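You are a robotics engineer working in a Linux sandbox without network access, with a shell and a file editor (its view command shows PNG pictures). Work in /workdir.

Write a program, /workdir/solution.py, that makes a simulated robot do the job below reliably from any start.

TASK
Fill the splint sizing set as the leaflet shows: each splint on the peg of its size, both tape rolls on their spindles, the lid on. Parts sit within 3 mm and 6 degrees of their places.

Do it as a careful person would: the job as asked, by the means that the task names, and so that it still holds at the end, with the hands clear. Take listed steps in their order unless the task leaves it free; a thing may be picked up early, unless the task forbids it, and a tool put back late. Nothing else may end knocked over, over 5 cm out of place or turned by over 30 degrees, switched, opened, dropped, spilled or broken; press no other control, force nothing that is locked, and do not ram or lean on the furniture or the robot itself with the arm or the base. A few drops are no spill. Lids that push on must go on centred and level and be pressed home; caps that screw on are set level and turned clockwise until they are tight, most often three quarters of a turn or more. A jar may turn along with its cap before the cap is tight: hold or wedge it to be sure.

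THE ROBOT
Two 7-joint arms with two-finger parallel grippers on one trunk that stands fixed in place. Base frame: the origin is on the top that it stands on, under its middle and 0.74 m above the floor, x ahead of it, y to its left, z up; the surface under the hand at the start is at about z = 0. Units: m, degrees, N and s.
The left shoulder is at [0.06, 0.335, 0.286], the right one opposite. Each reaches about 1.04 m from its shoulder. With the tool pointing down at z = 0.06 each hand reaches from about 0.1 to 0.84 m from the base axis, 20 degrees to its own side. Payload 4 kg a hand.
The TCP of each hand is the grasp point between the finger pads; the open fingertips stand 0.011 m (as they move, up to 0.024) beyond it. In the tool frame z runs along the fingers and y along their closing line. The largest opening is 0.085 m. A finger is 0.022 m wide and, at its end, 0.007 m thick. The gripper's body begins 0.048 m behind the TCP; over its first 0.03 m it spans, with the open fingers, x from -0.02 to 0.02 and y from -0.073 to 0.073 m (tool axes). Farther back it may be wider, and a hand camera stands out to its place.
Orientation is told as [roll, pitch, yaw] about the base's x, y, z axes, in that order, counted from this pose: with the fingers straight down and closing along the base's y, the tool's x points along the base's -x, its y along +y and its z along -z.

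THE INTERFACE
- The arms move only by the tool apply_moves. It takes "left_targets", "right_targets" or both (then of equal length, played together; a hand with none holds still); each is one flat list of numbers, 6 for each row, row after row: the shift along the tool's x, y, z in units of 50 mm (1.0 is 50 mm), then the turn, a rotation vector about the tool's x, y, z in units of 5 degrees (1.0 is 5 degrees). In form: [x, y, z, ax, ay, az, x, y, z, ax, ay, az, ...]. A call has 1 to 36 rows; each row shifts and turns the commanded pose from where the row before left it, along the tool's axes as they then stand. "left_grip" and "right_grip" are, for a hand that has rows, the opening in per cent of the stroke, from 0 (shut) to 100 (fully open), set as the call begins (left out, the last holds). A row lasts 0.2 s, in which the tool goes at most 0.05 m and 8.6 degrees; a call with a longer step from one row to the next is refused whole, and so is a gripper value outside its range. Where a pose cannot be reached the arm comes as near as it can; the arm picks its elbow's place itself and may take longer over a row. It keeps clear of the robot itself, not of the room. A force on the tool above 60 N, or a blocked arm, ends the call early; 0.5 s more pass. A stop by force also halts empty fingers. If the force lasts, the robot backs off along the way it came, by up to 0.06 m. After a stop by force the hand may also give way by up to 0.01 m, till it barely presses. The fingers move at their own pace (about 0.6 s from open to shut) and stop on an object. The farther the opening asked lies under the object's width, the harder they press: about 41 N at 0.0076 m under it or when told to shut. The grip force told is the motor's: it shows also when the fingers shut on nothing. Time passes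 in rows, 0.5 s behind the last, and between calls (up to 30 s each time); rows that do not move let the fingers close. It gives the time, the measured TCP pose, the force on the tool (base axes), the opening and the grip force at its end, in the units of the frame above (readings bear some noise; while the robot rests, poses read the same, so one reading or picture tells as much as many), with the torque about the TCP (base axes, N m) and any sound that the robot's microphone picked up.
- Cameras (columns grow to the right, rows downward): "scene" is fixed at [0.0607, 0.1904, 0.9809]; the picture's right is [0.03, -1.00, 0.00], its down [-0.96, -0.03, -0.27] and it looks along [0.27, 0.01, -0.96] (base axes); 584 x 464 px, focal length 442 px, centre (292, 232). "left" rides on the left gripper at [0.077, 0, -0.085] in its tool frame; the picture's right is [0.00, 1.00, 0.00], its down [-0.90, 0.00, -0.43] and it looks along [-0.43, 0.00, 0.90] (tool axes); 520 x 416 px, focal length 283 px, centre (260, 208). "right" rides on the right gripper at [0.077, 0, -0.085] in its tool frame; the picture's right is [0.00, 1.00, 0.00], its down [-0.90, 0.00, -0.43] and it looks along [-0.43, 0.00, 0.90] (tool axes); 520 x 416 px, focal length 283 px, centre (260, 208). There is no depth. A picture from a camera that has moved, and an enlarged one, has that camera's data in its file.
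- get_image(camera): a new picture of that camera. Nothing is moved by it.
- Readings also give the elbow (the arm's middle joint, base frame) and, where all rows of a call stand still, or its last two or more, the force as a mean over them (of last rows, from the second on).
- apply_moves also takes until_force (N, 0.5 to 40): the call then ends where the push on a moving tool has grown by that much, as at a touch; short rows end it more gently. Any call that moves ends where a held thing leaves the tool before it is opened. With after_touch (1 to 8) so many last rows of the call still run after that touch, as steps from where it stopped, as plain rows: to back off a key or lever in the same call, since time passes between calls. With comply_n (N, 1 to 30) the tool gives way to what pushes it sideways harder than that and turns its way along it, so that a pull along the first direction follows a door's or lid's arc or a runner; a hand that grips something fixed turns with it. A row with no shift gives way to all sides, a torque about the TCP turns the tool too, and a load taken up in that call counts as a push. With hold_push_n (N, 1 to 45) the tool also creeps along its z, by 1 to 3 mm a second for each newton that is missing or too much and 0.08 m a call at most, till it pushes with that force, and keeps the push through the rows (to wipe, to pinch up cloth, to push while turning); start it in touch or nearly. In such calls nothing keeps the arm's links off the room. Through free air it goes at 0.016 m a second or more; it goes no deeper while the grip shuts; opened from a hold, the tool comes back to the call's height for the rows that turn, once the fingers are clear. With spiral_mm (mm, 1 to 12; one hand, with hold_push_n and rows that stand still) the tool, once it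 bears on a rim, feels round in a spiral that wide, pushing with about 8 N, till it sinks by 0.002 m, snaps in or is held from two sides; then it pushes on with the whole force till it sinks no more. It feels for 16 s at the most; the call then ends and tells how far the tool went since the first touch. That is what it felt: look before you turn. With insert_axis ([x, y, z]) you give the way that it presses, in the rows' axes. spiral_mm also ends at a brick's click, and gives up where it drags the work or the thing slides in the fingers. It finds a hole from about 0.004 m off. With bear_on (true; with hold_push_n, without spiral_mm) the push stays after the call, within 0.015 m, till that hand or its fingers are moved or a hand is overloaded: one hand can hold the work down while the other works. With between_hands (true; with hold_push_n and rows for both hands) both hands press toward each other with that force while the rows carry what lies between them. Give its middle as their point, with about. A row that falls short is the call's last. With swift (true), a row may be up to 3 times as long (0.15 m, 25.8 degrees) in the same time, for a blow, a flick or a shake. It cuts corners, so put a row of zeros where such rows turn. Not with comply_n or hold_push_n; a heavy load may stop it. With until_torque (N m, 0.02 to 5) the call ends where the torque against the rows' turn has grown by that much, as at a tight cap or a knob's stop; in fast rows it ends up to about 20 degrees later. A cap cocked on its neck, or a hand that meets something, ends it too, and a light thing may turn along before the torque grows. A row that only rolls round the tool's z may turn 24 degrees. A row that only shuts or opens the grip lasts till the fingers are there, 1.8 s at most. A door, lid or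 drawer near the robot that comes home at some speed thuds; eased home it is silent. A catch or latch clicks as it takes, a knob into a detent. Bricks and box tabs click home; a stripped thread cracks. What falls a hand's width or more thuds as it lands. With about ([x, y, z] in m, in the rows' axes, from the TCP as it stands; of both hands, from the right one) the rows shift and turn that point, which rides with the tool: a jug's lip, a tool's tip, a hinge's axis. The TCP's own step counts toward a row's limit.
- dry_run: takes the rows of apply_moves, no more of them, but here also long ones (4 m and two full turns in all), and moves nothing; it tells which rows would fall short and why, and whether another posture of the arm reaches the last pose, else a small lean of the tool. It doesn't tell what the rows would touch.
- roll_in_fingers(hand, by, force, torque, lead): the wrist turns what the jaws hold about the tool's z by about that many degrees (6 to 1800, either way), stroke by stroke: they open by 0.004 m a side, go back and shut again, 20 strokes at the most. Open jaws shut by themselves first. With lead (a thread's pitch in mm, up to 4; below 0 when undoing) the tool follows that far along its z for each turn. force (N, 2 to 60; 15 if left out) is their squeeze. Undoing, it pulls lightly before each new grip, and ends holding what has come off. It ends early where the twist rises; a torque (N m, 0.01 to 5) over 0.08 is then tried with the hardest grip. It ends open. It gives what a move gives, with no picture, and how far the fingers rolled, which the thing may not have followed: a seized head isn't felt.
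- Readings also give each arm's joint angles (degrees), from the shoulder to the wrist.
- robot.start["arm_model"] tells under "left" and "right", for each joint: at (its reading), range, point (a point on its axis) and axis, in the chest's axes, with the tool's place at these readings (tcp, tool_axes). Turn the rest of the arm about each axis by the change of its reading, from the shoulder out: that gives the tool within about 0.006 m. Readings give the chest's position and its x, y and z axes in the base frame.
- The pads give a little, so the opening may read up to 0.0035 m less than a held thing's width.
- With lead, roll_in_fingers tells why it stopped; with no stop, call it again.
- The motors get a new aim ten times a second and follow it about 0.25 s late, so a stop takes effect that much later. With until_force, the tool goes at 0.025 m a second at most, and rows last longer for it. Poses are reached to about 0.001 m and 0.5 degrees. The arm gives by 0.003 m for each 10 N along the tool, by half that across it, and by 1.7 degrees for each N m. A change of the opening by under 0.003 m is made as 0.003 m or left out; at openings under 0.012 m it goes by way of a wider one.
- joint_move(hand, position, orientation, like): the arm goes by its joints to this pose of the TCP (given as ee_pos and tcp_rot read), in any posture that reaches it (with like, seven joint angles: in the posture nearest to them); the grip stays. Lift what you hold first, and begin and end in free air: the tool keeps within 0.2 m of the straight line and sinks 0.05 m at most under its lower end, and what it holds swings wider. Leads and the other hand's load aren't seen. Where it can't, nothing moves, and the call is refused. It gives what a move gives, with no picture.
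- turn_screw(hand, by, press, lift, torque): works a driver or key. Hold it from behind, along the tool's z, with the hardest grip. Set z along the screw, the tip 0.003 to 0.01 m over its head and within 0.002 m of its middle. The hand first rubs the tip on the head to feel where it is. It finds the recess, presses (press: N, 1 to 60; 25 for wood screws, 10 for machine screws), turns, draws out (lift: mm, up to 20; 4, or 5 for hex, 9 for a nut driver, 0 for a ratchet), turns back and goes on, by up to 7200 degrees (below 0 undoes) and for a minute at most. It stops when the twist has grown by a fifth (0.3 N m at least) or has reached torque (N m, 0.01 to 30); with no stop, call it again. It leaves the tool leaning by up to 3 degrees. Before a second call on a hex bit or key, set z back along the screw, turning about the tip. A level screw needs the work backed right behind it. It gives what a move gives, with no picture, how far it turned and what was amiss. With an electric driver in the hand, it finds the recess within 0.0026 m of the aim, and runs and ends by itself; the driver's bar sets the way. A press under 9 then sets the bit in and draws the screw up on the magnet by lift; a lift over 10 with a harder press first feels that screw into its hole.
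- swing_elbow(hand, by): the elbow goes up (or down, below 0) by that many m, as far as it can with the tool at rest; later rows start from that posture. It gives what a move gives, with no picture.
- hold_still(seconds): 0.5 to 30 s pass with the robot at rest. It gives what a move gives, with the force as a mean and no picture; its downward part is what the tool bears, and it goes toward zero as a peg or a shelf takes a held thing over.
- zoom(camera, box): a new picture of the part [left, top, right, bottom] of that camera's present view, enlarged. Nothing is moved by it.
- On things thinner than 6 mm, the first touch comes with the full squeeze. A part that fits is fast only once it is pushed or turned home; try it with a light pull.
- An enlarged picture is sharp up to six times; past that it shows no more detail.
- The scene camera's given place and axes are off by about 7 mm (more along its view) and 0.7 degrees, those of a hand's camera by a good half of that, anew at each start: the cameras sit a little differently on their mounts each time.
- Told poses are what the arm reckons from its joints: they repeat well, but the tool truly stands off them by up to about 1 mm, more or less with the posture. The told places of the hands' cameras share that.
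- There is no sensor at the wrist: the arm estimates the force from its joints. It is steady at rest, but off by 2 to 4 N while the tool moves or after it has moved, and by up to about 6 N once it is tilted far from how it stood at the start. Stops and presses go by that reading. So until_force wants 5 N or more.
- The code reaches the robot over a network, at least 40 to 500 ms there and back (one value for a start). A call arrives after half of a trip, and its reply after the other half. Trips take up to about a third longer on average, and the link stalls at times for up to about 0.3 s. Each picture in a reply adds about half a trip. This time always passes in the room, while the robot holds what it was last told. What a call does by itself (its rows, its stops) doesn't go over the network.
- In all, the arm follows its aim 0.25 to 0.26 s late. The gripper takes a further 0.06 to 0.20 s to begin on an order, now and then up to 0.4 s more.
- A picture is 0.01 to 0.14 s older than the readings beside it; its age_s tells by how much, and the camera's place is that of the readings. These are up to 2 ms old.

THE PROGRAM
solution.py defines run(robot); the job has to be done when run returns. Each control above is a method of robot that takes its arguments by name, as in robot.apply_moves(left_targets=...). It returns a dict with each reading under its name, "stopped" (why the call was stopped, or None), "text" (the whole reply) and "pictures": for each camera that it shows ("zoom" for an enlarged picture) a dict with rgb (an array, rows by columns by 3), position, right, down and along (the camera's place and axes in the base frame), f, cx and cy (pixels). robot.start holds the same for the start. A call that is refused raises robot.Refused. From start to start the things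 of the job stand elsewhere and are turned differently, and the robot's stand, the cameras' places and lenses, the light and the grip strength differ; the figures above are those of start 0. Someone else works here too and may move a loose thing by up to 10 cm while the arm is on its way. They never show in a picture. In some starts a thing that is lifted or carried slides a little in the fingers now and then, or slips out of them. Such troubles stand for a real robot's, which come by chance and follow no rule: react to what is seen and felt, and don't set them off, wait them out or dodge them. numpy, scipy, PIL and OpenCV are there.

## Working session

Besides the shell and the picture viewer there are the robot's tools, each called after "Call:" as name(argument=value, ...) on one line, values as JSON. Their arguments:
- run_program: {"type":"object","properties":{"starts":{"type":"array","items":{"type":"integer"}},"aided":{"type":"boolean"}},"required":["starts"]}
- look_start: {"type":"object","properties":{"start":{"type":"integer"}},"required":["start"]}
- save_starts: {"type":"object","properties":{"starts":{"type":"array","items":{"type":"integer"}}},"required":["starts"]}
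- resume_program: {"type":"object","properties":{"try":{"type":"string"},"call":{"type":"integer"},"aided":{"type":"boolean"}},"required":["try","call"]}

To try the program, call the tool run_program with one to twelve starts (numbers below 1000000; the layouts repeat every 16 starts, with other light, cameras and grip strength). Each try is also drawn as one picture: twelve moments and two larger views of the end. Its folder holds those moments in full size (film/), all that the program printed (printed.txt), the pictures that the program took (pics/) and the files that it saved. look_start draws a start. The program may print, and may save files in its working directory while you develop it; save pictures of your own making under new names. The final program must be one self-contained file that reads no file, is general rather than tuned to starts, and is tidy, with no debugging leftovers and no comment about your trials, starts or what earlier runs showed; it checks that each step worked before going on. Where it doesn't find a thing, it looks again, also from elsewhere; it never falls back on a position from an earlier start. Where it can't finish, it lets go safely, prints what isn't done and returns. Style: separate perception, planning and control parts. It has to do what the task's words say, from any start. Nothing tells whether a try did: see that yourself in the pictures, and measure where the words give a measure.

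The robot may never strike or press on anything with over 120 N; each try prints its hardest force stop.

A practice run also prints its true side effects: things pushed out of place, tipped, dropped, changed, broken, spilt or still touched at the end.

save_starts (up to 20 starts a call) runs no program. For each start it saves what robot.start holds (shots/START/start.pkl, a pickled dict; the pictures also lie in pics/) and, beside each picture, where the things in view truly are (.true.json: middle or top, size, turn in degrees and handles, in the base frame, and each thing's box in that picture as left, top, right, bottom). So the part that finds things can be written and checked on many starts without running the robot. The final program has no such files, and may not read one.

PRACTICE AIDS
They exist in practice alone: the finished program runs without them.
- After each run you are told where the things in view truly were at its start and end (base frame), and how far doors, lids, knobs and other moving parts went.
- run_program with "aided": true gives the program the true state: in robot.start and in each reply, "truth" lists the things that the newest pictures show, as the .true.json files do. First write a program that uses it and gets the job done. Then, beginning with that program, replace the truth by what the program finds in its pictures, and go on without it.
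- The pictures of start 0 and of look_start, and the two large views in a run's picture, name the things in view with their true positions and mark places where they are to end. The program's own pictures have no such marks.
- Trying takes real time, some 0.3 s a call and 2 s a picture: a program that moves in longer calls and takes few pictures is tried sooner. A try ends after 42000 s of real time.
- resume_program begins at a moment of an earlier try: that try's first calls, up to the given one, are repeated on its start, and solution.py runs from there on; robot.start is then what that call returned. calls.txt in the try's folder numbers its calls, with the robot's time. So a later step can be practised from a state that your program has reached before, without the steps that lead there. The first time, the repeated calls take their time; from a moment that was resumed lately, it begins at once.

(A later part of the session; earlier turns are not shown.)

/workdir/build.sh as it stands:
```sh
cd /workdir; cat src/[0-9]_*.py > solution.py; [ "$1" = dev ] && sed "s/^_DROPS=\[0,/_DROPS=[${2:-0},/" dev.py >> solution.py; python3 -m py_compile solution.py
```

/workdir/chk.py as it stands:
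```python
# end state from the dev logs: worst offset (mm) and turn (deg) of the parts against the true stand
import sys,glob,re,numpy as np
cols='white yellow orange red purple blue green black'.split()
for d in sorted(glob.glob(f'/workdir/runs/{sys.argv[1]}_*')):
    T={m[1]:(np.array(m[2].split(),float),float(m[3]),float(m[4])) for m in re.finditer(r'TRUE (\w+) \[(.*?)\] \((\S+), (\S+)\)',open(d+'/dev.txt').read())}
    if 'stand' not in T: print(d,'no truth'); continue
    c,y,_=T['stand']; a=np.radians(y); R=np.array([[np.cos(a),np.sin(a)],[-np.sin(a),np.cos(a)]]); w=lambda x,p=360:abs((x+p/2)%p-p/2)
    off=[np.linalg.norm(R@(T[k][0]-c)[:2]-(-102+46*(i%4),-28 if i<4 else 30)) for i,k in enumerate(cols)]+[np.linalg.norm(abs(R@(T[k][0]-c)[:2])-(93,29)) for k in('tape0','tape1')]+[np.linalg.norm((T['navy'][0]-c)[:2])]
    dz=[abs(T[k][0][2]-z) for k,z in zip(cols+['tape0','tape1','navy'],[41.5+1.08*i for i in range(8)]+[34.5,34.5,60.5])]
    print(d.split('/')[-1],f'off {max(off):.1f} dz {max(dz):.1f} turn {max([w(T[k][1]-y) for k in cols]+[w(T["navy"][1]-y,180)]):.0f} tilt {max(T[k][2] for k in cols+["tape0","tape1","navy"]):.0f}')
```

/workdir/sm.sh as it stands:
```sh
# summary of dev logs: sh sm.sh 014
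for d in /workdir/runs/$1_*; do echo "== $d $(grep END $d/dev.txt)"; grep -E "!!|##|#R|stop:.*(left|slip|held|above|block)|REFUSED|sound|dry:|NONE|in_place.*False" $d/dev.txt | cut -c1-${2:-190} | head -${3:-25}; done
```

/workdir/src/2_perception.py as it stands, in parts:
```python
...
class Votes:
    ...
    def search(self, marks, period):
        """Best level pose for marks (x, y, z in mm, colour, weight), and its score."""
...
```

Call:
run_program(starts=[68,72,76,81], aided=true)

```text
start 68: the program ran to its end; ended at 615 s after 499 calls; force stops 0; side effects: none; picture: runs/022_start68/film.png
truly, at the start (base frame, m): sizing stand middle [0.355, 0.211, 0.025], turned -135.0 degrees; white mallet splint middle [0.512, 0.311, 0.02], turned 78.0 degrees; yellow mallet splint middle [0.251, 0.091, 0.021], turned 131.0 degrees; orange mallet splint middle [0.156, 0.032, 0.022], turned -22.0 degrees; red mallet splint middle [0.239, 0.41, 0.023], turned -121.0 degrees; purple mallet splint middle [0.21, 0.22, 0.024], turned -51.0 degrees; blue mallet splint middle [0.145, 0.181, 0.025], turned 170.0 degrees; green mallet splint middle [0.651, 0.237, 0.026], turned -98.0 degrees; black mallet splint middle [0.31, 0.388, 0.027], turned 7.0 degrees; strapping tape roll middle [0.463, 0.359, 0.013], turned -55.0 degrees; strapping tape roll middle [0.259, 0.332, 0.013], turned 179.0 degrees; sizing set lid middle [0.467, 0.099, 0.047], turned -135.0 degrees; sizing set leaflet middle [0.588, -0.04, 0.133], turned -133.0 degrees
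truly, at the end (base frame, m): sizing stand middle [0.355, 0.211, 0.025], turned -135.0 degrees; white mallet splint middle [0.407, 0.302, 0.042], turned -136.0 degrees; yellow mallet splint middle [0.375, 0.271, 0.043], turned -135.0 degrees; orange mallet splint middle [0.342, 0.238, 0.044], turned -134.0 degrees; red mallet splint middle [0.31, 0.205, 0.045], turned -135.0 degrees; purple mallet splint middle [0.448, 0.262, 0.046], turned -136.0 degrees; blue mallet splint middle [0.416, 0.23, 0.047], turned -135.0 degrees; green mallet splint middle [0.383, 0.196, 0.048], turned -134.0 degrees; black mallet splint middle [0.351, 0.164, 0.049], turned -135.0 degrees; strapping tape roll middle [0.31, 0.124, 0.035], turned -118.0 degrees; strapping tape roll middle [0.269, 0.166, 0.035], turned 140.0 degrees; sizing set lid middle [0.356, 0.211, 0.061], turned -135.0 degrees; sizing set leaflet middle [0.588, -0.04, 0.133], turned -133.0 degrees
purple splint (size 5): the fingers have missed the purple splint (size 5)
The set is filled and closed.

start 72: the program ran to its end; ended at 670 s after 485 calls; force stops 0; side effects: none; picture: runs/022_start72/film.png
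truly, at the start (base frame, m): sizing stand middle [0.367, 0.232, 0.025], turned -137.0 degrees; white mallet splint middle [0.57, 0.272, 0.02], turned -145.0 degrees; yellow mallet splint middle [0.115, 0.04, 0.021], turned -5.0 degrees; orange mallet splint middle [0.254, 0.016, 0.022], turned -175.0 degrees; red mallet splint middle [0.424, 0.519, 0.023], turned -139.0 degrees; purple mallet splint middle [0.285, 0.056, 0.024], turned 12.0 degrees; blue mallet splint middle [0.155, 0.093, 0.025], turned 5.0 degrees; green mallet splint middle [0.61, 0.304, 0.026], turned 168.0 degrees; black mallet splint middle [0.352, 0.378, 0.027], turned -1.0 degrees; strapping tape roll middle [0.553, 0.355, 0.013], turned 168.0 degrees; strapping tape roll middle [0.201, -0.092, 0.013], turned 50.0 degrees; sizing set lid middle [0.463, 0.117, 0.047], turned -135.0 degrees; sizing set leaflet middle [0.609, -0.027, 0.133], turned -133.0 degrees
truly, at the end (base frame, m): sizing stand middle [0.367, 0.231, 0.025], turned -137.0 degrees; white mallet splint middle [0.423, 0.321, 0.042], turned -137.0 degrees; yellow mallet splint middle [0.388, 0.29, 0.043], turned -137.0 degrees; orange mallet splint middle [0.355, 0.258, 0.044], turned -137.0 degrees; red mallet splint middle [0.321, 0.227, 0.045], turned -138.0 degrees; purple mallet splint middle [0.462, 0.278, 0.046], turned -136.0 degrees; blue mallet splint middle [0.428, 0.247, 0.047], turned -136.0 degrees; green mallet splint middle [0.394, 0.216, 0.048], turned -137.0 degrees; black mallet splint middle [0.36, 0.184, 0.049], turned -137.0 degrees; strapping tape roll middle [0.318, 0.146, 0.035], turned 95.0 degrees; strapping tape roll middle [0.279, 0.189, 0.035], turned 92.0 degrees; sizing set lid middle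 [0.367, 0.231, 0.061], turned -138.0 degrees; sizing set leaflet middle [0.609, -0.027, 0.133], turned -133.0 degrees; set sleeves carton middle [0.237, -0.414, 0.06], turned -133.0 degrees
The set is filled and closed.

start 76: the program ran to its end; ended at 709 s after 507 calls; force stops 0; side effects: none; picture: runs/022_start76/film.png
truly, at the start (base frame, m): sizing stand middle [0.35, 0.188, 0.025], turned 64.0 degrees; white mallet splint middle [0.572, 0.069, 0.02], turned 161.0 degrees; yellow mallet splint middle [0.192, 0.238, 0.021], turned -24.0 degrees; orange mallet splint middle [0.19, 0.032, 0.022], turned 13.0 degrees; red mallet splint middle [0.583, -0.106, 0.023], turned -112.0 degrees; purple mallet splint middle [0.041, -0.082, 0.024], turned -98.0 degrees; blue mallet splint middle [0.222, -0.013, 0.025], turned -169.0 degrees; green mallet splint middle [0.505, 0.057, 0.026], turned 168.0 degrees; black mallet splint middle [0.701, 0.112, 0.027], turned 94.0 degrees; strapping tape roll middle [0.633, 0.145, 0.013], turned -91.0 degrees; strapping tape roll middle [0.127, 0.002, 0.013], turned 17.0 degrees; sizing set lid middle [0.35, -0.11, 0.047], turned 180.0 degrees; sizing set leaflet middle [0.356, -0.294, 0.133], turned 178.0 degrees
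truly, at the end (base frame, m): sizing stand middle [0.35, 0.188, 0.025], turned 64.0 degrees; white mallet splint middle [0.331, 0.084, 0.042], turned 64.0 degrees; yellow mallet splint middle [0.351, 0.126, 0.043], turned 65.0 degrees; orange mallet splint middle [0.371, 0.167, 0.044], turned 65.0 degrees; red mallet splint middle [0.391, 0.208, 0.045], turned 65.0 degrees; purple mallet splint middle [0.28, 0.109, 0.046], turned 64.0 degrees; blue mallet splint middle [0.299, 0.15, 0.047], turned 64.0 degrees; green mallet splint middle [0.319, 0.192, 0.048], turned 64.0 degrees; black mallet splint middle [0.339, 0.233, 0.049], turned 65.0 degrees; strapping tape roll middle [0.364, 0.285, 0.035], turned -74.0 degrees; strapping tape roll middle [0.416, 0.259, 0.035], turned -56.0 degrees; sizing set lid middle [0.35, 0.188, 0.061], turned -116.0 degrees
green splint (size 7): the fingers have missed the green splint (size 7)
The set is filled and closed.

start 81: the program ran to its end; ended at 669 s after 483 calls; force stops 0; side effects: none; picture: runs/022_start81/film.png
truly, at the start (base frame, m): sizing stand middle [0.352, 0.202, 0.025], turned -136.0 degrees; white mallet splint middle [0.534, 0.37, 0.02], turned 12.0 degrees; yellow mallet splint middle [0.171, -0.081, 0.021], turned -123.0 degrees; orange mallet splint middle [0.131, 0.188, 0.022], turned -45.0 degrees; red mallet splint middle [0.394, 0.426, 0.023], turned 146.0 degrees; purple mallet splint middle [0.278, -0.03, 0.024], turned -79.0 degrees; blue mallet splint middle [0.219, 0.01, 0.025], turned -142.0 degrees; green mallet splint middle [0.48, 0.515, 0.026], turned 30.0 degrees; black mallet splint middle [0.313, 0.363, 0.027], turned 67.0 degrees; strapping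 tape roll middle [0.458, 0.35, 0.013], turned 155.0 degrees; strapping tape roll middle [0.256, 0.322, 0.013], turned 74.0 degrees; sizing set lid middle [0.467, 0.099, 0.047], turned -135.0 degrees; sizing set leaflet middle [0.585, -0.048, 0.133], turned -135.0 degrees
truly, at the end (base frame, m): sizing stand middle [0.352, 0.202, 0.025], turned -136.0 degrees; white mallet splint middle [0.406, 0.294, 0.042], turned -135.0 degrees; yellow mallet splint middle [0.373, 0.261, 0.043], turned -135.0 degrees; orange mallet splint middle [0.34, 0.229, 0.044], turned -135.0 degrees; red mallet splint middle [0.307, 0.197, 0.045], turned -135.0 degrees; purple mallet splint middle [0.447, 0.252, 0.046], turned -135.0 degrees; blue mallet splint middle [0.413, 0.22, 0.047], turned -135.0 degrees; green mallet splint middle [0.381, 0.187, 0.048], turned -136.0 degrees; black mallet splint middle [0.348, 0.155, 0.049], turned -136.0 degrees; strapping tape roll middle [0.307, 0.116, 0.035], turned 103.0 degrees; strapping tape roll middle [0.266, 0.158, 0.035], turned 35.0 degrees; sizing set lid middle [0.353, 0.203, 0.061], turned -136.0 degrees; sizing set leaflet middle [0.585, -0.048, 0.133], turned -135.0 degrees
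The set is filled and closed.
```

```bash
cd /workdir && python3 chk.py 022; sh sm.sh 022 150 14 | grep -v "stop:"; cat > st.py <<'E'
import glob,re,sys,numpy as np
for r in sys.argv[1:]:
    e={k:[] for k in('fit_resting','fit_on_post','fit_held','fit_lid')}; sp=[]; ft=[]; stops=0; cam=[]; se=[]
    for f in glob.glob(f'runs/{r}_*/dev.txt'):
        for l in open(f):
            m=re.search(r'\] (fit_\w+) .*sup ([\d.]+).*true-est \[(.*?)\] y\S+ tilt 0/0',l)
            if m and m[1] in e and float(m[2])>.7:
                v=np.array(m[3].split(),float)
                if np.abs(v).max()<5: e[m[1]].append(v)
            m=re.search(r'SPIN \w+ post 1 .* err (-?[\d.]+)',l)
            if m: sp.append(float(m[1]))
            m=re.search(r'feel_towards short (\S+) err\[(.*?)\]',l)
            if m: ft.append(np.array(m[2].split(),float))
            m=re.search(r'CAM \w+ \[(.*?)\] settle \[(.*?)\]',l)
            if m: cam.append(np.array(m[1].split(),float)); se.append(np.linalg.norm(np.array(m[2].split(),float)))
            stops+='force on the tool changed' in l
    print(r,{k:np.sqrt((np.array(v)**2).mean(0)).round(2).tolist() for k,v in e.items()},'spin',np.std(sp).round(2),np.abs(sp).max(),'stops',stops,len(ft))
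    if cam: print('  cam-tool rms',np.sqrt((np.array(cam)**2).mean(0)).round(2),'settle 50/90/100',np.percentile(se,[50,90,100]).round(2))
E
python3 st.py 020 022; grep CAM runs/022_start81/dev.txt | sed -n '9,30p' | cut -c1-120
```

```text
022_start68 off 1.0 dz 0.5 turn 1 tilt 0
022_start72 off 1.2 dz 0.5 turn 1 tilt 0
022_start76 off 1.7 dz 0.5 turn 1 tilt 0
022_start81 off 1.8 dz 0.5 turn 1 tilt 0
== /workdir/runs/022_start68 [614s c499] END cpu 26
[250s c193]   !! advance the fingers have missed the purple splint (size 5)
[254s c196] ## TRUTH moved purple [210. 220.  24.] (-51.0, 0) -> [160. 162.  24.] -50.0 0
[579s c472] review #R flagged []
== /workdir/runs/022_start72 [669s c485] END cpu 26
[628s c458] review #R flagged []
== /workdir/runs/022_start76 [708s c507] END cpu 27
[147s c98]   !! advance the fingers have missed the green splint (size 7)
[150s c101] ## TRUTH moved green [505.  57.  26.] (168.0, 0) -> [593.  14.  26.] 169.0 0
[666s c480] review #R flagged []
== /workdir/runs/022_start81 [668s c483] END cpu 25
[618s c443] in_place yellow splint (size 2) False [0.1 0.1 0. ] y-3.9 t0.0
[618s c446] review #R flagged ['yellow']
020 {'fit_resting': [0.48, 0.54, 0.31], 'fit_on_post': [0.56, 0.59, 0.42], 'fit_held': [0.49, 0.53, 0.48], 'fit_lid': [0.83, 0.79, 0.75]} spin 1.21 9.8 stops 21 311
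022 {'fit_resting': [0.35, 0.54, 0.31], 'fit_on_post': [0.51, 0.5, 0.32], 'fit_held': [0.43, 0.56, 0.39], 'fit_lid': [0.51, 0.32, 1.05]} spin 0.95 4.3 stops 7 90
  cam-tool rms [1.15 1.   0.21] settle 50/90/100 [0.24 0.59 1.32]
[61s c37] view_of CAM left [-0.2 -0.5  0.2] settle [-0.1  0.  -0.2]
[67s c41] view_of CAM left [ 1.4 -1.5 -0.2] settle [-0.1  0.  -0.1]
[76s c46] view_of CAM left [1.4 0.  0.1] settle [-0.1 -0.1  0.1]
[81s c50] view_of CAM left [ 0.8 -0.1  0.2] settle [-0.2  0.2 -0.1]
[81s c51] view_of CAM left [ 0.8 -0.1  0.2] settle None
[88s c55] view_of CAM left [ 0.9 -1.6  0.3] settle [ 0.  -0.1 -0.1]
[88s c56] view_of CAM left [ 0.9 -1.6  0.3] settle None
[94s c60] view_of CAM left [ 1.6 -0.8 -0.1] settle [ 0.  -0.1  0.2]
[94s c61] view_of CAM left [ 1.6 -0.8 -0.1] settle None
[105s c67] view_of CAM left [ 1.2 -0.8  0. ] settle [-0.1 -0.4 -0.2]
[105s c68] view_of CAM left [ 1.2 -0.9  0. ] settle None
[118s c76] view_of CAM left [-0.2 -0.6 -0. ] settle [-0.1  0.   1. ]
[118s c77] view_of CAM left [-0.2 -0.6 -0. ] settle None
[130s c84] view_of CAM left [-0.3 -0.5  0.1] settle [ 0.1  0.1 -0.5]
[130s c85] view_of CAM left [-0.3 -0.5  0.2] settle None
[138s c89] view_of CAM left [ 1.3 -0.9 -0.4] settle [ 0.1 -0.4  0.2]
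[138s c90] view_of CAM left [ 1.3 -0.9 -0.4] settle None
[142s c94] view_of CAM left [ 1.2 -1.1  0.1] settle [ 0.   0.  -0.1]
[142s c95] view_of CAM left [ 1.2 -1.1 -0. ] settle None
[153s c101] view_of CAM left [ 1.1 -1.1 -0. ] settle [0. 0. 0.]
[153s c102] view_of CAM left [ 1.1 -1.1 -0. ] settle None
[166s c109] view_of CAM left [-0.1 -0.7 -0.2] settle [ 0.   0.1 -0.1]
```

```bash
cd /workdir && rm -rf src_v5 && cp -r src src_v5 && sed -i '/f.CAM {a.side}/d' dev.py && sh build.sh dev 2 && grep -n "^_DROPS" solution.py
```

```text
2459:_DROPS=[2,0.35]
```

Call:
run_program(starts=[83,84,85,87,89,91,92,94], aided=true)

```text
start 83: the program ran to its end; ended at 946 s after 719 calls; force stops 0; side effects: none; picture: runs/023_start83/film.png
truly, at the start (base frame, m): sizing stand middle [0.214, -0.056, 0.025], turned -43.0 degrees; white mallet splint middle [0.05, 0.196, 0.02], turned 129.0 degrees; yellow mallet splint middle [0.328, -0.311, 0.021], turned 66.0 degrees; orange mallet splint middle [0.47, -0.062, 0.022], turned 30.0 degrees; red mallet splint middle [0.291, -0.225, 0.023], turned -70.0 degrees; purple mallet splint middle [0.373, -0.174, 0.024], turned 132.0 degrees; blue mallet splint middle [0.256, -0.269, 0.025], turned 119.0 degrees; green mallet splint middle [-0.012, 0.138, 0.026], turned 96.0 degrees; black mallet splint middle [0.039, -0.113, 0.027], turned -101.0 degrees; strapping tape roll middle [0.047, 0.101, 0.013], turned -106.0 degrees; strapping tape roll middle [0.176, -0.253, 0.013], turned -127.0 degrees; sizing set lid middle [0.332, 0.042, 0.047], turned -46.0 degrees; sizing set leaflet middle [0.5, 0.13, 0.133], turned -46.0 degrees
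truly, at the end (base frame, m): sizing stand middle [0.214, -0.056, 0.025], turned -43.0 degrees; white mallet splint middle [0.12, -0.007, 0.042], turned -44.0 degrees; yellow mallet splint middle [0.154, -0.038, 0.043], turned -43.0 degrees; orange mallet splint middle [0.188, -0.07, 0.044], turned -43.0 degrees; red mallet splint middle [0.221, -0.101, 0.045], turned -42.0 degrees; purple mallet splint middle [0.16, 0.035, 0.046], turned -43.0 degrees; blue mallet splint middle [0.193, 0.004, 0.047], turned -43.0 degrees; green mallet splint middle [0.227, -0.026, 0.048], turned -43.0 degrees; black mallet splint middle [0.26, -0.058, 0.049], turned -42.0 degrees; strapping tape roll middle [0.263, -0.14, 0.035], turned -131.0 degrees; strapping tape roll middle [0.302, -0.098, 0.035], turned -115.0 degrees; sizing set lid middle [0.214, -0.056, 0.061], turned -43.0 degrees; sizing set leaflet middle [0.5, 0.13, 0.133], turned -46.0 degrees
purple splint (size 5): FORCED DROP purple at [ 290. -119.  132.]
purple splint (size 5): FORCED DROP purple at [247. -80. 133.]
purple splint (size 5): something lies where the purple splint (size 5) was to go
The set is filled and closed.

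start 84: the program ran to its end; ended at 1111 s after 951 calls; force stops 0; side effects: none; picture: runs/023_start84/film.png
truly, at the start (base frame, m): sizing stand middle [0.355, 0.211, 0.025], turned -135.0 degrees; white mallet splint middle [0.512, 0.311, 0.02], turned 78.0 degrees; yellow mallet splint middle [0.251, 0.091, 0.021], turned 131.0 degrees; orange mallet splint middle [0.156, 0.032, 0.022], turned -22.0 degrees; red mallet splint middle [0.239, 0.41, 0.023], turned -121.0 degrees; purple mallet splint middle [0.21, 0.22, 0.024], turned -51.0 degrees; blue mallet splint middle [0.145, 0.181, 0.025], turned 170.0 degrees; green mallet splint middle [0.651, 0.237, 0.026], turned -98.0 degrees; black mallet splint middle [0.31, 0.388, 0.027], turned 7.0 degrees; strapping tape roll middle [0.463, 0.359, 0.013], turned -55.0 degrees; strapping tape roll middle [0.259, 0.332, 0.013], turned 179.0 degrees; sizing set lid middle [0.467, 0.099, 0.047], turned -135.0 degrees; sizing set leaflet middle [0.588, -0.04, 0.133], turned -133.0 degrees
truly, at the end (base frame, m): sizing stand middle [0.355, 0.211, 0.025], turned -135.0 degrees; white mallet splint middle [0.408, 0.303, 0.042], turned -135.0 degrees; yellow mallet splint middle [0.375, 0.27, 0.043], turned -134.0 degrees; orange mallet splint middle [0.342, 0.237, 0.044], turned -135.0 degrees; red mallet splint middle [0.31, 0.206, 0.045], turned -135.0 degrees; purple mallet splint middle [0.448, 0.262, 0.046], turned -135.0 degrees; blue mallet splint middle [0.416, 0.229, 0.047], turned -133.0 degrees; green mallet splint middle [0.383, 0.196, 0.048], turned -133.0 degrees; black mallet splint middle [0.351, 0.164, 0.049], turned -137.0 degrees; strapping tape roll middle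 [0.31, 0.124, 0.035], turned -118.0 degrees; strapping tape roll middle [0.269, 0.165, 0.035], turned 141.0 degrees; sizing set lid middle [0.356, 0.211, 0.061], turned -135.0 degrees; sizing set leaflet middle [0.588, -0.04, 0.133], turned -133.0 degrees
black splint (size 8): FORCED DROP black at [341. 327. 133.]
black splint (size 8): the left arm was stopped (stopped in row 6 (left hand): the held thing left the tool; the commanded pose is now the measured one)
black splint (size 8): the left arm was stopped (stopped in row 6 (left hand): the held thing left the tool; the commanded pose is now the measured one)
black splint (size 8): FORCED DROP black at [435. 252. 132.]
white splint (size 1): the fingers met something at the white splint (size 1)
white splint (size 1): the fingers met something at the white splint (size 1)
white splint (size 1): the fingers met something at the white splint (size 1)
white splint (size 1): the white splint (size 1) does not show where it was
white splint (size 1): the white splint (size 1) has been moved
white splint (size 1): the white splint (size 1) has been moved
The set is filled and closed.

start 85: the program ran to its end; ended at 1402 s after 889 calls; force stops 0; side effects: none; picture: runs/023_start85/film.png
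truly, at the start (base frame, m): sizing stand middle [0.37, 0.218, 0.025], turned -135.0 degrees; white mallet splint middle [0.655, 0.236, 0.02], turned -147.0 degrees; yellow mallet splint middle [0.219, 0.078, 0.021], turned 2.0 degrees; orange mallet splint middle [0.347, 0.007, 0.022], turned -93.0 degrees; red mallet splint middle [0.508, 0.36, 0.023], turned 1.0 degrees; purple mallet splint middle [0.068, 0.056, 0.024], turned -103.0 degrees; blue mallet splint middle [0.308, 0.327, 0.025], turned 27.0 degrees; green mallet splint middle [0.516, 0.451, 0.026], turned 53.0 degrees; black mallet splint middle [0.355, 0.528, 0.027], turned 33.0 degrees; strapping tape roll middle [0.586, 0.287, 0.013], turned 125.0 degrees; strapping tape roll middle [0.221, 0.236, 0.013], turned -56.0 degrees; sizing set lid middle [0.492, 0.125, 0.047], turned -133.0 degrees; sizing set leaflet middle [0.618, -0.011, 0.133], turned -137.0 degrees
truly, at the end (base frame, m): sizing stand middle [0.37, 0.218, 0.025], turned -135.0 degrees; white mallet splint middle [0.423, 0.309, 0.042], turned -135.0 degrees; yellow mallet splint middle [0.39, 0.278, 0.043], turned -135.0 degrees; orange mallet splint middle [0.357, 0.245, 0.044], turned -136.0 degrees; red mallet splint middle [0.325, 0.212, 0.045], turned -136.0 degrees; purple mallet splint middle [0.464, 0.268, 0.046], turned -134.0 degrees; blue mallet splint middle [0.431, 0.237, 0.047], turned -134.0 degrees; green mallet splint middle [0.398, 0.204, 0.048], turned -134.0 degrees; black mallet splint middle [0.366, 0.171, 0.049], turned -137.0 degrees; strapping tape roll middle [0.284, 0.174, 0.035], turned 51.0 degrees; strapping tape roll middle [0.325, 0.132, 0.035], turned -83.0 degrees; sizing set lid middle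 [0.371, 0.219, 0.061], turned -135.0 degrees; sizing set leaflet middle [0.618, -0.011, 0.133], turned -137.0 degrees; set sleeves carton middle [0.237, -0.414, 0.06], turned -133.0 degrees
blue splint (size 6): FORCED DROP blue at [339. 315. 134.]
blue splint (size 6): the left arm was stopped (stopped in row 9 (left hand): the held thing left the tool; the commanded pose is now the measured one)
blue splint (size 6): the fingers met something at the blue splint (size 6)
blue splint (size 6): FORCED DROP blue at [521. 517. 131.]
green splint (size 7): the left arm was stopped (stopped in row 14 (left hand): the held thing left the tool; the commanded pose is now the measured one)
The set is filled and closed.

start 87: the program ran to its end; ended at 1081 s after 799 calls; force stops 0; side effects: none; picture: runs/023_start87/film.png
truly, at the start (base frame, m): sizing stand middle [0.325, 0.27, 0.025], turned -137.0 degrees; white mallet splint middle [0.548, 0.357, 0.02], turned 28.0 degrees; orange mallet splint middle [0.039, 0.115, 0.022], turned -159.0 degrees; red mallet splint middle [0.552, 0.561, 0.023], turned -179.0 degrees; purple mallet splint middle [0.093, 0.216, 0.024], turned -75.0 degrees; blue mallet splint middle [0.263, -0.035, 0.025], turned -86.0 degrees; green mallet splint middle [0.511, 0.467, 0.026], turned 20.0 degrees; black mallet splint middle [0.601, 0.375, 0.027], turned -171.0 degrees; strapping tape roll middle [0.209, 0.029, 0.013], turned -5.0 degrees; sizing set lid middle [0.434, 0.14, 0.047], turned -139.0 degrees; sizing set leaflet middle [0.546, -0.02, 0.133], turned -137.0 degrees
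truly, at the end (base frame, m): sizing stand middle [0.326, 0.269, 0.025], turned -137.0 degrees; white mallet splint middle [0.381, 0.359, 0.042], turned -137.0 degrees; yellow mallet splint middle [0.347, 0.328, 0.043], turned -137.0 degrees; orange mallet splint middle [0.314, 0.297, 0.044], turned -138.0 degrees; red mallet splint middle [0.281, 0.265, 0.045], turned -138.0 degrees; purple mallet splint middle [0.421, 0.318, 0.046], turned -137.0 degrees; blue mallet splint middle [0.388, 0.286, 0.047], turned -138.0 degrees; green mallet splint middle [0.354, 0.255, 0.048], turned -137.0 degrees; black mallet splint middle [0.321, 0.222, 0.049], turned -137.0 degrees; strapping tape roll middle [0.278, 0.185, 0.035], turned 70.0 degrees; strapping tape roll middle [0.239, 0.227, 0.035], turned -34.0 degrees; sizing set lid middle [0.326, 0.27, 0.061], turned -137.0 degrees; sizing set leaflet middle [0.546, -0.02, 0.133], turned -137.0 degrees
green splint (size 7): the green splint (size 7) has been moved
orange splint (size 3): FORCED DROP orange at [134. 158. 132.]
orange splint (size 3): the right arm was stopped (stopped in row 2 (right hand): the held thing left the tool; the commanded pose is now the measured one)
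orange splint (size 3): FORCED DROP orange at [214. 209. 131.]
yellow splint (size 2): the right arm was stopped (stopped in row 9 (right hand): the held thing left the tool; the commanded pose is now the measured one)
The set is filled and closed.

start 89: the program ran to its end; ended at 900 s after 665 calls; force stops 0; side effects: none; picture: runs/023_start89/film.png
truly, at the start (base frame, m): sizing stand middle [0.279, 0.314, 0.025], turned -57.0 degrees; white mallet splint middle [0.487, 0.359, 0.02], turned -21.0 degrees; yellow mallet splint middle [0.315, -0.036, 0.021], turned 120.0 degrees; orange mallet splint middle [0.084, 0.041, 0.022], turned 73.0 degrees; red mallet splint middle [0.424, 0.392, 0.023], turned 128.0 degrees; purple mallet splint middle [0.14, 0.208, 0.024], turned 13.0 degrees; blue mallet splint middle [0.123, -0.005, 0.025], turned -155.0 degrees; green mallet splint middle [0.613, 0.241, 0.026], turned -87.0 degrees; black mallet splint middle [0.549, 0.543, 0.027], turned 60.0 degrees; strapping tape roll middle [0.546, 0.288, 0.013], turned 81.0 degrees; strapping tape roll middle [0.217, 0.156, 0.013], turned -18.0 degrees; sizing set lid middle [0.413, 0.115, 0.047], turned -138.0 degrees; sizing set leaflet middle [0.599, -0.023, 0.133], turned -135.0 degrees
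truly, at the end (base frame, m): sizing stand middle [0.279, 0.314, 0.025], turned -57.0 degrees; white mallet splint middle [0.2, 0.385, 0.042], turned -57.0 degrees; yellow mallet splint middle [0.225, 0.347, 0.043], turned -57.0 degrees; orange mallet splint middle [0.25, 0.308, 0.044], turned -59.0 degrees; red mallet splint middle [0.275, 0.269, 0.045], turned -57.0 degrees; purple mallet splint middle [0.249, 0.416, 0.046], turned -57.0 degrees; blue mallet splint middle [0.273, 0.378, 0.047], turned -56.0 degrees; green mallet splint middle [0.299, 0.339, 0.048], turned -56.0 degrees; black mallet splint middle [0.324, 0.301, 0.049], turned -56.0 degrees; strapping tape roll middle [0.306, 0.22, 0.035], turned 18.0 degrees; strapping tape roll middle [0.353, 0.252, 0.035], turned -63.0 degrees; sizing set lid middle [0.279, 0.314, 0.061], turned -56.0 degrees; set sleeves carton middle [0.237, -0.414, 0.06], turned -133.0 degrees
green splint (size 7): FORCED DROP green at [407. 316. 133.]
green splint (size 7): FORCED DROP green at [336. 346. 132.]
The set is filled and closed.

start 91: the program ran to its end; ended at 867 s after 645 calls; force stops 0; side effects: none; picture: runs/023_start91/film.png
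truly, at the start (base frame, m): sizing stand middle [0.244, 0.199, 0.025], turned 151.0 degrees; white mallet splint middle [0.378, 0.593, 0.02], turned 92.0 degrees; yellow mallet splint middle [0.34, 0.343, 0.021], turned 34.0 degrees; orange mallet splint middle [0.215, 0.047, 0.022], turned 145.0 degrees; red mallet splint middle [0.396, 0.278, 0.023], turned -18.0 degrees; purple mallet splint middle [0.248, -0.032, 0.024], turned -43.0 degrees; blue mallet splint middle [0.151, -0.064, 0.025], turned 13.0 degrees; green mallet splint middle [0.606, 0.345, 0.026], turned 15.0 degrees; black mallet splint middle [0.459, 0.475, 0.027], turned 148.0 degrees; strapping tape roll middle [0.455, 0.348, 0.013], turned 166.0 degrees; strapping tape roll middle [0.319, -0.08, 0.013], turned -114.0 degrees; sizing set lid middle [0.486, 0.113, 0.047], turned -133.0 degrees; sizing set leaflet middle [0.592, -0.038, 0.133], turned -135.0 degrees
truly, at the end (base frame, m): sizing stand middle [0.244, 0.199, 0.025], turned 151.0 degrees; white mallet splint middle [0.348, 0.175, 0.042], turned 152.0 degrees; yellow mallet splint middle [0.307, 0.197, 0.043], turned 149.0 degrees; orange mallet splint middle [0.267, 0.219, 0.044], turned 151.0 degrees; red mallet splint middle [0.227, 0.241, 0.045], turned 152.0 degrees; purple mallet splint middle [0.319, 0.124, 0.046], turned 153.0 degrees; blue mallet splint middle [0.279, 0.146, 0.047], turned 152.0 degrees; green mallet splint middle [0.239, 0.168, 0.048], turned 151.0 degrees; black mallet splint middle [0.199, 0.19, 0.049], turned 151.0 degrees; strapping tape roll middle [0.149, 0.219, 0.035], turned 42.0 degrees; strapping tape roll middle [0.177, 0.27, 0.035], turned -124.0 degrees; sizing set lid middle [0.244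, 0.199, 0.061], turned -29.0 degrees; sizing set leaflet middle [0.592, -0.038, 0.133], turned -135.0 degrees
blue splint (size 6): FORCED DROP blue at [219.   2. 133.]
blue splint (size 6): FORCED DROP blue at [265.  80. 133.]
The set is filled and closed.

start 92: the program ran to its end; ended at 917 s after 629 calls; force stops 0; side effects: none; picture: runs/023_start92/film.png
truly, at the start (base frame, m): sizing stand middle [0.35, 0.188, 0.025], turned 64.0 degrees; white mallet splint middle [0.572, 0.069, 0.02], turned 161.0 degrees; yellow mallet splint middle [0.192, 0.238, 0.021], turned -24.0 degrees; orange mallet splint middle [0.19, 0.032, 0.022], turned 13.0 degrees; red mallet splint middle [0.583, -0.106, 0.023], turned -112.0 degrees; purple mallet splint middle [0.041, -0.082, 0.024], turned -98.0 degrees; blue mallet splint middle [0.222, -0.013, 0.025], turned -169.0 degrees; green mallet splint middle [0.505, 0.057, 0.026], turned 168.0 degrees; black mallet splint middle [0.701, 0.112, 0.027], turned 94.0 degrees; strapping tape roll middle [0.633, 0.145, 0.013], turned -91.0 degrees; strapping tape roll middle [0.127, 0.002, 0.013], turned 17.0 degrees; sizing set lid middle [0.35, -0.11, 0.047], turned 180.0 degrees; sizing set leaflet middle [0.356, -0.294, 0.133], turned 178.0 degrees
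truly, at the end (base frame, m): sizing stand middle [0.35, 0.188, 0.025], turned 64.0 degrees; white mallet splint middle [0.332, 0.084, 0.042], turned 65.0 degrees; yellow mallet splint middle [0.352, 0.126, 0.043], turned 65.0 degrees; orange mallet splint middle [0.371, 0.167, 0.044], turned 64.0 degrees; red mallet splint middle [0.391, 0.209, 0.045], turned 66.0 degrees; purple mallet splint middle [0.28, 0.109, 0.046], turned 65.0 degrees; blue mallet splint middle [0.299, 0.15, 0.047], turned 66.0 degrees; green mallet splint middle [0.319, 0.191, 0.048], turned 64.0 degrees; black mallet splint middle [0.338, 0.233, 0.049], turned 63.0 degrees; strapping tape roll middle [0.365, 0.285, 0.035], turned -56.0 degrees; strapping tape roll middle [0.416, 0.26, 0.035], turned -57.0 degrees; sizing set lid middle [0.351, 0.189, 0.061], turned -115.0 degrees
blue splint (size 6): FORCED DROP blue at [236.  20. 133.]
blue splint (size 6): FORCED DROP blue at [459. 209. 133.]
The set is filled and closed.

start 94: the program crashed; ended at 1908 s after 1602 calls; force stops 0; side effects: none; picture: runs/023_start94/film.png
truly, at the start (base frame, m): sizing stand middle [0.366, 0.222, 0.025], turned -132.0 degrees; white mallet splint middle [0.299, 0.296, 0.02], turned 39.0 degrees; yellow mallet splint middle [0.206, 0.091, 0.021], turned -144.0 degrees; orange mallet splint middle [0.308, -0.054, 0.022], turned -127.0 degrees; red mallet splint middle [0.578, 0.391, 0.023], turned 142.0 degrees; purple mallet splint middle [0.146, 0.204, 0.024], turned -64.0 degrees; blue mallet splint middle [0.217, -0.04, 0.025], turned 107.0 degrees; green mallet splint middle [0.686, 0.243, 0.026], turned -172.0 degrees; black mallet splint middle [0.591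, 0.301, 0.027], turned -24.0 degrees; strapping tape roll middle [0.227, 0.352, 0.013], turned -33.0 degrees; strapping tape roll middle [0.237, -0.103, 0.013], turned -143.0 degrees; sizing set lid middle [0.482, 0.115, 0.047], turned -134.0 degrees; sizing set leaflet middle [0.593, -0.027, 0.133], turned -135.0 degrees
truly, at the end (base frame, m): sizing stand middle [0.366, 0.222, 0.025], turned -132.0 degrees; white mallet splint middle [0.413, 0.316, 0.042], turned -132.0 degrees; yellow mallet splint middle [0.382, 0.283, 0.043], turned -131.0 degrees; orange mallet splint middle [0.351, 0.249, 0.044], turned -132.0 degrees; red mallet splint middle [0.321, 0.214, 0.045], turned -131.0 degrees; purple mallet splint middle [0.456, 0.278, 0.046], turned -132.0 degrees; blue mallet splint middle [0.5, 0.482, 0.014], turned -95.0 degrees; green mallet splint middle [0.395, 0.21, 0.048], turned -132.0 degrees; black mallet splint middle [0.461, 0.232, 0.036], turned -127.0 degrees; strapping tape roll middle [0.325, 0.134, 0.035], turned -21.0 degrees; strapping tape roll middle [0.237, -0.103, 0.013], turned -143.0 degrees; sizing set lid middle [0.482, 0.115, 0.047], turned -134.0 degrees; set sleeves carton middle [0.237, -0.414, 0.06], turned -133.0 degrees; sizing set leaflet middle [0.593, -0.027, 0.133], turned -135.0 degrees
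black splint (size 8): FORCED DROP black at [487. 215. 131.]
black splint (size 8): the black splint (size 8) cannot be found
green splint (size 7): FORCED DROP green at [634. 223. 131.]
blue splint (size 6): the blue splint (size 6) does not go on
blue splint (size 6): the blue splint (size 6) does not go on
blue splint (size 6): the blue splint (size 6) does not go on
blue splint (size 6): the blue splint (size 6) does not go on
blue splint (size 6): the blue splint (size 6) does not go on
blue splint (size 6): the blue splint (size 6) does not go on
blue splint (size 6): the blue splint (size 6) does not go on
blue splint (size 6): the blue splint (size 6) does not go on
blue splint (size 6): the blue splint (size 6) does not go on
blue splint (size 6): the blue splint (size 6) does not go on
blue splint (size 6): the blue splint (size 6) does not go on
blue splint (size 6): the blue splint (size 6) does not go on
purple splint (size 5): the left arm was stopped (stopped in row 2 (left hand): the held thing left the tool; the commanded pose is now the measured one)
too many calls
```

```bash
cd /workdir; sh build.sh; python3 chk.py 023; awk -F'[[s]' '$2>=60 && $2<=200' runs/023_start94/dev.txt | cut -c1-200 | grep -v -E "best_spin|untwist|turn_joints" | head -70
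```

```text
023_start83 off 1.2 dz 0.5 turn 1 tilt 0
023_start84 off 1.0 dz 0.5 turn 2 tilt 0
023_start85 off 1.4 dz 0.5 turn 2 tilt 0
023_start87 off 1.4 dz 0.5 turn 1 tilt 0
023_start89 off 1.3 dz 0.5 turn 2 tilt 0
023_start91 off 1.5 dz 0.5 turn 2 tilt 0
023_start92 off 1.7 dz 0.5 turn 2 tilt 0
/workdir/runs/023_start94 no truth
[62s c39] drive left [362. 221. 171.] y150 l6 roll 16 elb 1
[63s c41] fit_stand [365.5 220.    2.1] y-132.4 t0.2 sup 0.96 seen 0.82
[68s c43] drive left [365. 217. 171.] y-90 l6 roll -109 elb 42
[69s c45] fit_stand [368.5 222.4   2.6] y-132.5 t0.3 sup 0.97 seen 0.84
[69s c45] calibrate_mount [-1.2 -0.6  2.3] [-0.3 -2.  -0.6]/10 [366.2 222.    0. ] y-132.5 t0.0
[72s c47] drive left [589. 297. 166.] y-105 l6 roll -72 elb 56
[73s c50] fit_resting black [591.3 300.5   0. ] y0.0 t0.0 sup 0.90 seen 1.00 | true-est [-0.3  0.5 -0.1] y-24 tilt 0/0
[73s c50] spin_scores SPIN black post 0 off -169 elev 15 max 0.0 err None
[78s c52] drive left [587. 304. 166.] y135 l6 roll 41 elb 39
[80s c55] fit_resting black [591.4 300.1   0. ] y-0.0 t0.0 sup 0.94 seen 1.00 | true-est [-0.4  0.9 -0.1] y-24 tilt 0/0
[80s c55] spin_scores SPIN black post 0 off 69 elev 15 max 7.3 err -0.7
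[80s c55] transfer == black splint (size 8) left yaw 125 lean -0 open 41 spin 0 goal [364.1 175.2  22. ] y-132.5 t0.0
[82s c57] drive left [591. 300. 122.] y125 l-0 roll 44 elb 40
[83s c60] fit_resting black [591.3 300.3   0. ] y-24.7 t0.0 sup 0.98 seen 1.00 | true-est [-0.3  0.7 -0.1] y1 tilt 0/0
[90s c63] feel_towards short -0.8 err[-0.3 -0.1 -0.8]
[92s c64] set_opening 25.3 -> 29.5 F 18.6
[93s c67] fit_held black d[-0.  -0.2  0.1] rot[-0.3 -1.4 -0. ] sup 0.95 seen 0.53 col 0.55 | true-est [-0.2  0.7 -0.1] y1 tilt 0/0
[100s c72]   !! advance FORCED DROP black at [487. 215. 131.]
[104s c75] drive left [475. 210. 166.] y45 l6 roll 125 elb 12
[105s c77] fit_lid [481.2 115.2  -0.1] y46.2 t0.0 sup 1.00 seen 1.00 | true-est [ 0.8 -0.2  0.6] y180 tilt 0/0
[110s c80] drive left [428. 206. 166.] y165 l6 roll 10 elb 44
[111s c82] fit_lid [481.4 114.4  -0.1] y46.1 t0.0 sup 1.00 seen 1.00 | true-est [0.6 0.6 0.6] y180 tilt 0/0
[111s c83] fit_fallen black [417.5 189.8  22.5] y39.2 t64.5 sup 0.40 seen 1.00 | true-est [24.8 25.2  1.8] y-165 tilt 96/64
[120s c86] drive left [435. 197. 169.] y-75 l6 roll -131 elb 3
[122s c88] fit_lid [482.1 114.2  -0. ] y46.0 t0.0 sup 1.00 seen 0.88 | true-est [-0.1  0.8  0.5] y-180 tilt 0/0
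[122s c89] fit_fallen black [462.3 222.8  58.9] y-153.0 t112.2 sup 0.36 seen 1.00 | true-est [ 20.   20.8 -12.7] y27 tilt 96/112
[125s c91] drive left [448. 208. 186.] y-60 l6 roll -140 elb 5
[126s c93] fit_lid [481.6 114.8  -0. ] y46.0 t0.0 sup 1.00 seen 1.00 | true-est [0.4 0.2 0.5] y180 tilt 0/0
[126s c94] fit_fallen black [470.4 234.5  54. ] y-148.5 t106.0 sup 0.31 seen 1.00 | true-est [ 11.4  11.9 -10.5] y22 tilt 96/106
[126s c94] examine black False
[129s c96] drive left [473. 202. 166.] y-60 l6 roll -139 elb 7
[130s c98] fit_lid [488.6 121.9  -0. ] y46.2 t0.0 sup 0.65 seen 0.85 | true-est [-6.6 -6.9  0.5] y180 tilt 0/0
[130s c99] fit_resting black [473.8 210.5   0. ] y-86.5 t0.0 sup 0.24 seen 1.00 | true-est [-13.8  21.5   8.9] y-40 tilt 96/0
[134s c101] drive left [427. 163. 152.] y-135 l30 roll -123 elb 10
[136s c104] fit_resting black [467.6 220.4   0. ] y-86.5 t0.0 sup 0.32 seen 1.00 | true-est [-7.6 11.6  8.9] y-40 tilt 96/0
[136s c105] fit_resting black [466.2 207.9   0. ] y-86.5 t0.0 sup 0.54 seen 1.00 | true-est [-6.2 24.1  8.9] y-40 tilt 96/0
[136s c105] spin_scores SPIN black post 0 off 87 elev 9 max 1.1 err None
[139s c107] drive left [432. 208. 162.] y180 l18 roll -51 elb 38
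[140s c109] fit_lid [481.5 114.9  -0.1] y46.2 t0.0 sup 1.00 seen 1.00 | true-est [0.5 0.1 0.6] y180 tilt 0/0
[140s c110] fit_resting black [461.5 207.8   0. ] y-86.5 t0.0 sup 0.42 seen 1.00 | true-est [-1.5 24.2  8.9] y-40 tilt 96/0
[146s c113] drive left [436. 225. 162.] y150 l18 roll 31 elb 7
[147s c115] fit_lid [481.1 114.5  -0.1] y46.0 t0.0 sup 1.00 seen 1.00 | true-est [0.9 0.5 0.6] y-180 tilt 0/0
[147s c116] fit_resting black [461.5 207.    0. ] y-86.5 t0.0 sup 0.45 seen 1.00 | true-est [-1.5 25.   8.9] y-40 tilt 96/0
[147s c116] guesses [array([430., 199.])]
[150s c118] drive left [425. 202. 166.] y150 l6 roll 15 elb 0
[151s c120] fit_lid [481.4 114.3  -0.1] y46.1 t0.0 sup 1.00 seen 1.00 | true-est [0.6 0.7 0.6] y180 tilt 0/0
[151s c121] fit_resting black [427.1 206.2   0. ] y-0.0 t0.0 sup 0.54 seen 1.00 | true-est [32.9 25.8  8.9] y-126 tilt 96/0
[153s c123] drive left [425. 202. 166.] y150 l6 roll 15 elb 0
[154s c125] fit_lid [481.4 114.2  -0.1] y46.1 t0.0 sup 1.00 seen 1.00 | true-est [0.6 0.8 0.6] y180 tilt 0/0
[159s c128] drive left [435. 200. 166.] y30 l6 roll 124 elb 67
[160s c130] fit_lid [481.2 114.8  -0. ] y45.8 t0.0 sup 1.00 seen 1.00 | true-est [0.8 0.2 0.5] y-180 tilt 0/0
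[160s c131] fit_fallen black [443.5 227.8  79. ] y-90.7 t63.1 sup 0.47 seen 1.00 | true-est [ 19.7  28.2 -55.3] y-35 tilt 96/63
[165s c133] drive left [441. 263. 218.] y90 l30 roll 114 elb 48
[166s c135] fit_lid [481.9 115.   -0.1] y46.2 t0.0 sup 1.00 seen 1.00 | true-est [0.1 0.  0.6] y180 tilt 0/0
[166s c136] fit_fallen black [443.6 226.7  80.3] y-101.3 t64.7 sup 0.39 seen 1.00 | true-est [ 20.9  29.4 -55.9] y-25 tilt 96/65
[173s c139] drive left [445. 206. 227.] y15 l6 roll 151 elb 6
[175s c141] fit_lid [481.4 114.9  -0. ] y46.1 t0.0 sup 1.00 seen 1.00 | true-est [0.6 0.1 0.5] y180 tilt 0/0
[175s c142] fit_fallen black [444.9 225.5  80.8] y-112.8 t52.9 sup 0.39 seen 1.00 | true-est [ 21.6  27.1 -61.1] y-13 tilt 96/53
[175s c142] examine black False
[178s c144] drive left [437. 200. 274.] y15 l6 roll 150 elb 7
[179s c146] fit_lid [481.3 114.8  -0. ] y46.1 t0.0 sup 1.00 seen 1.00 | true-est [0.7 0.2 0.5] y180 tilt 0/0
[179s c146] guesses [array([459., 229.]), array([230., 352.])]
[182s c148] drive left [465. 230. 166.] y15 l6 roll 156 elb 4
[183s c150] fit_lid [481.1 114.8  -0. ] y46.0 t0.0 sup 1.00 seen 1.00 | true-est [0.9 0.2 0.5] y180 tilt 0/0
[183s c151] fit_resting black [460.2 234.9   0. ] y-0.0 t0.0 sup 0.23 seen 1.00 | true-est [-0.2 -2.9  8.9] y-126 tilt 96/0
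[185s c153] drive left [465. 230. 166.] y15 l6 roll 155 elb 4
[186s c155] fit_lid [481.1 114.7  -0. ] y46.0 t0.0 sup 1.00 seen 1.00 | true-est [0.9 0.3 0.5] y180 tilt 0/0
[191s c158] drive left [457. 234. 166.] y135 l6 roll 52 elb 53
[192s c160] fit_lid [481.3 114.6  -0.1] y46.0 t0.0 sup 1.00 seen 1.00 | true-est [0.7 0.4 0.6] y180 tilt 0/0
[192s c161] fit_fallen black [451.5 189.9  91.5] y104.6 t109.8 sup 0.46 seen 1.00 | true-est [ 15.2  17.5 -46.3] y129 tilt 96/110
```

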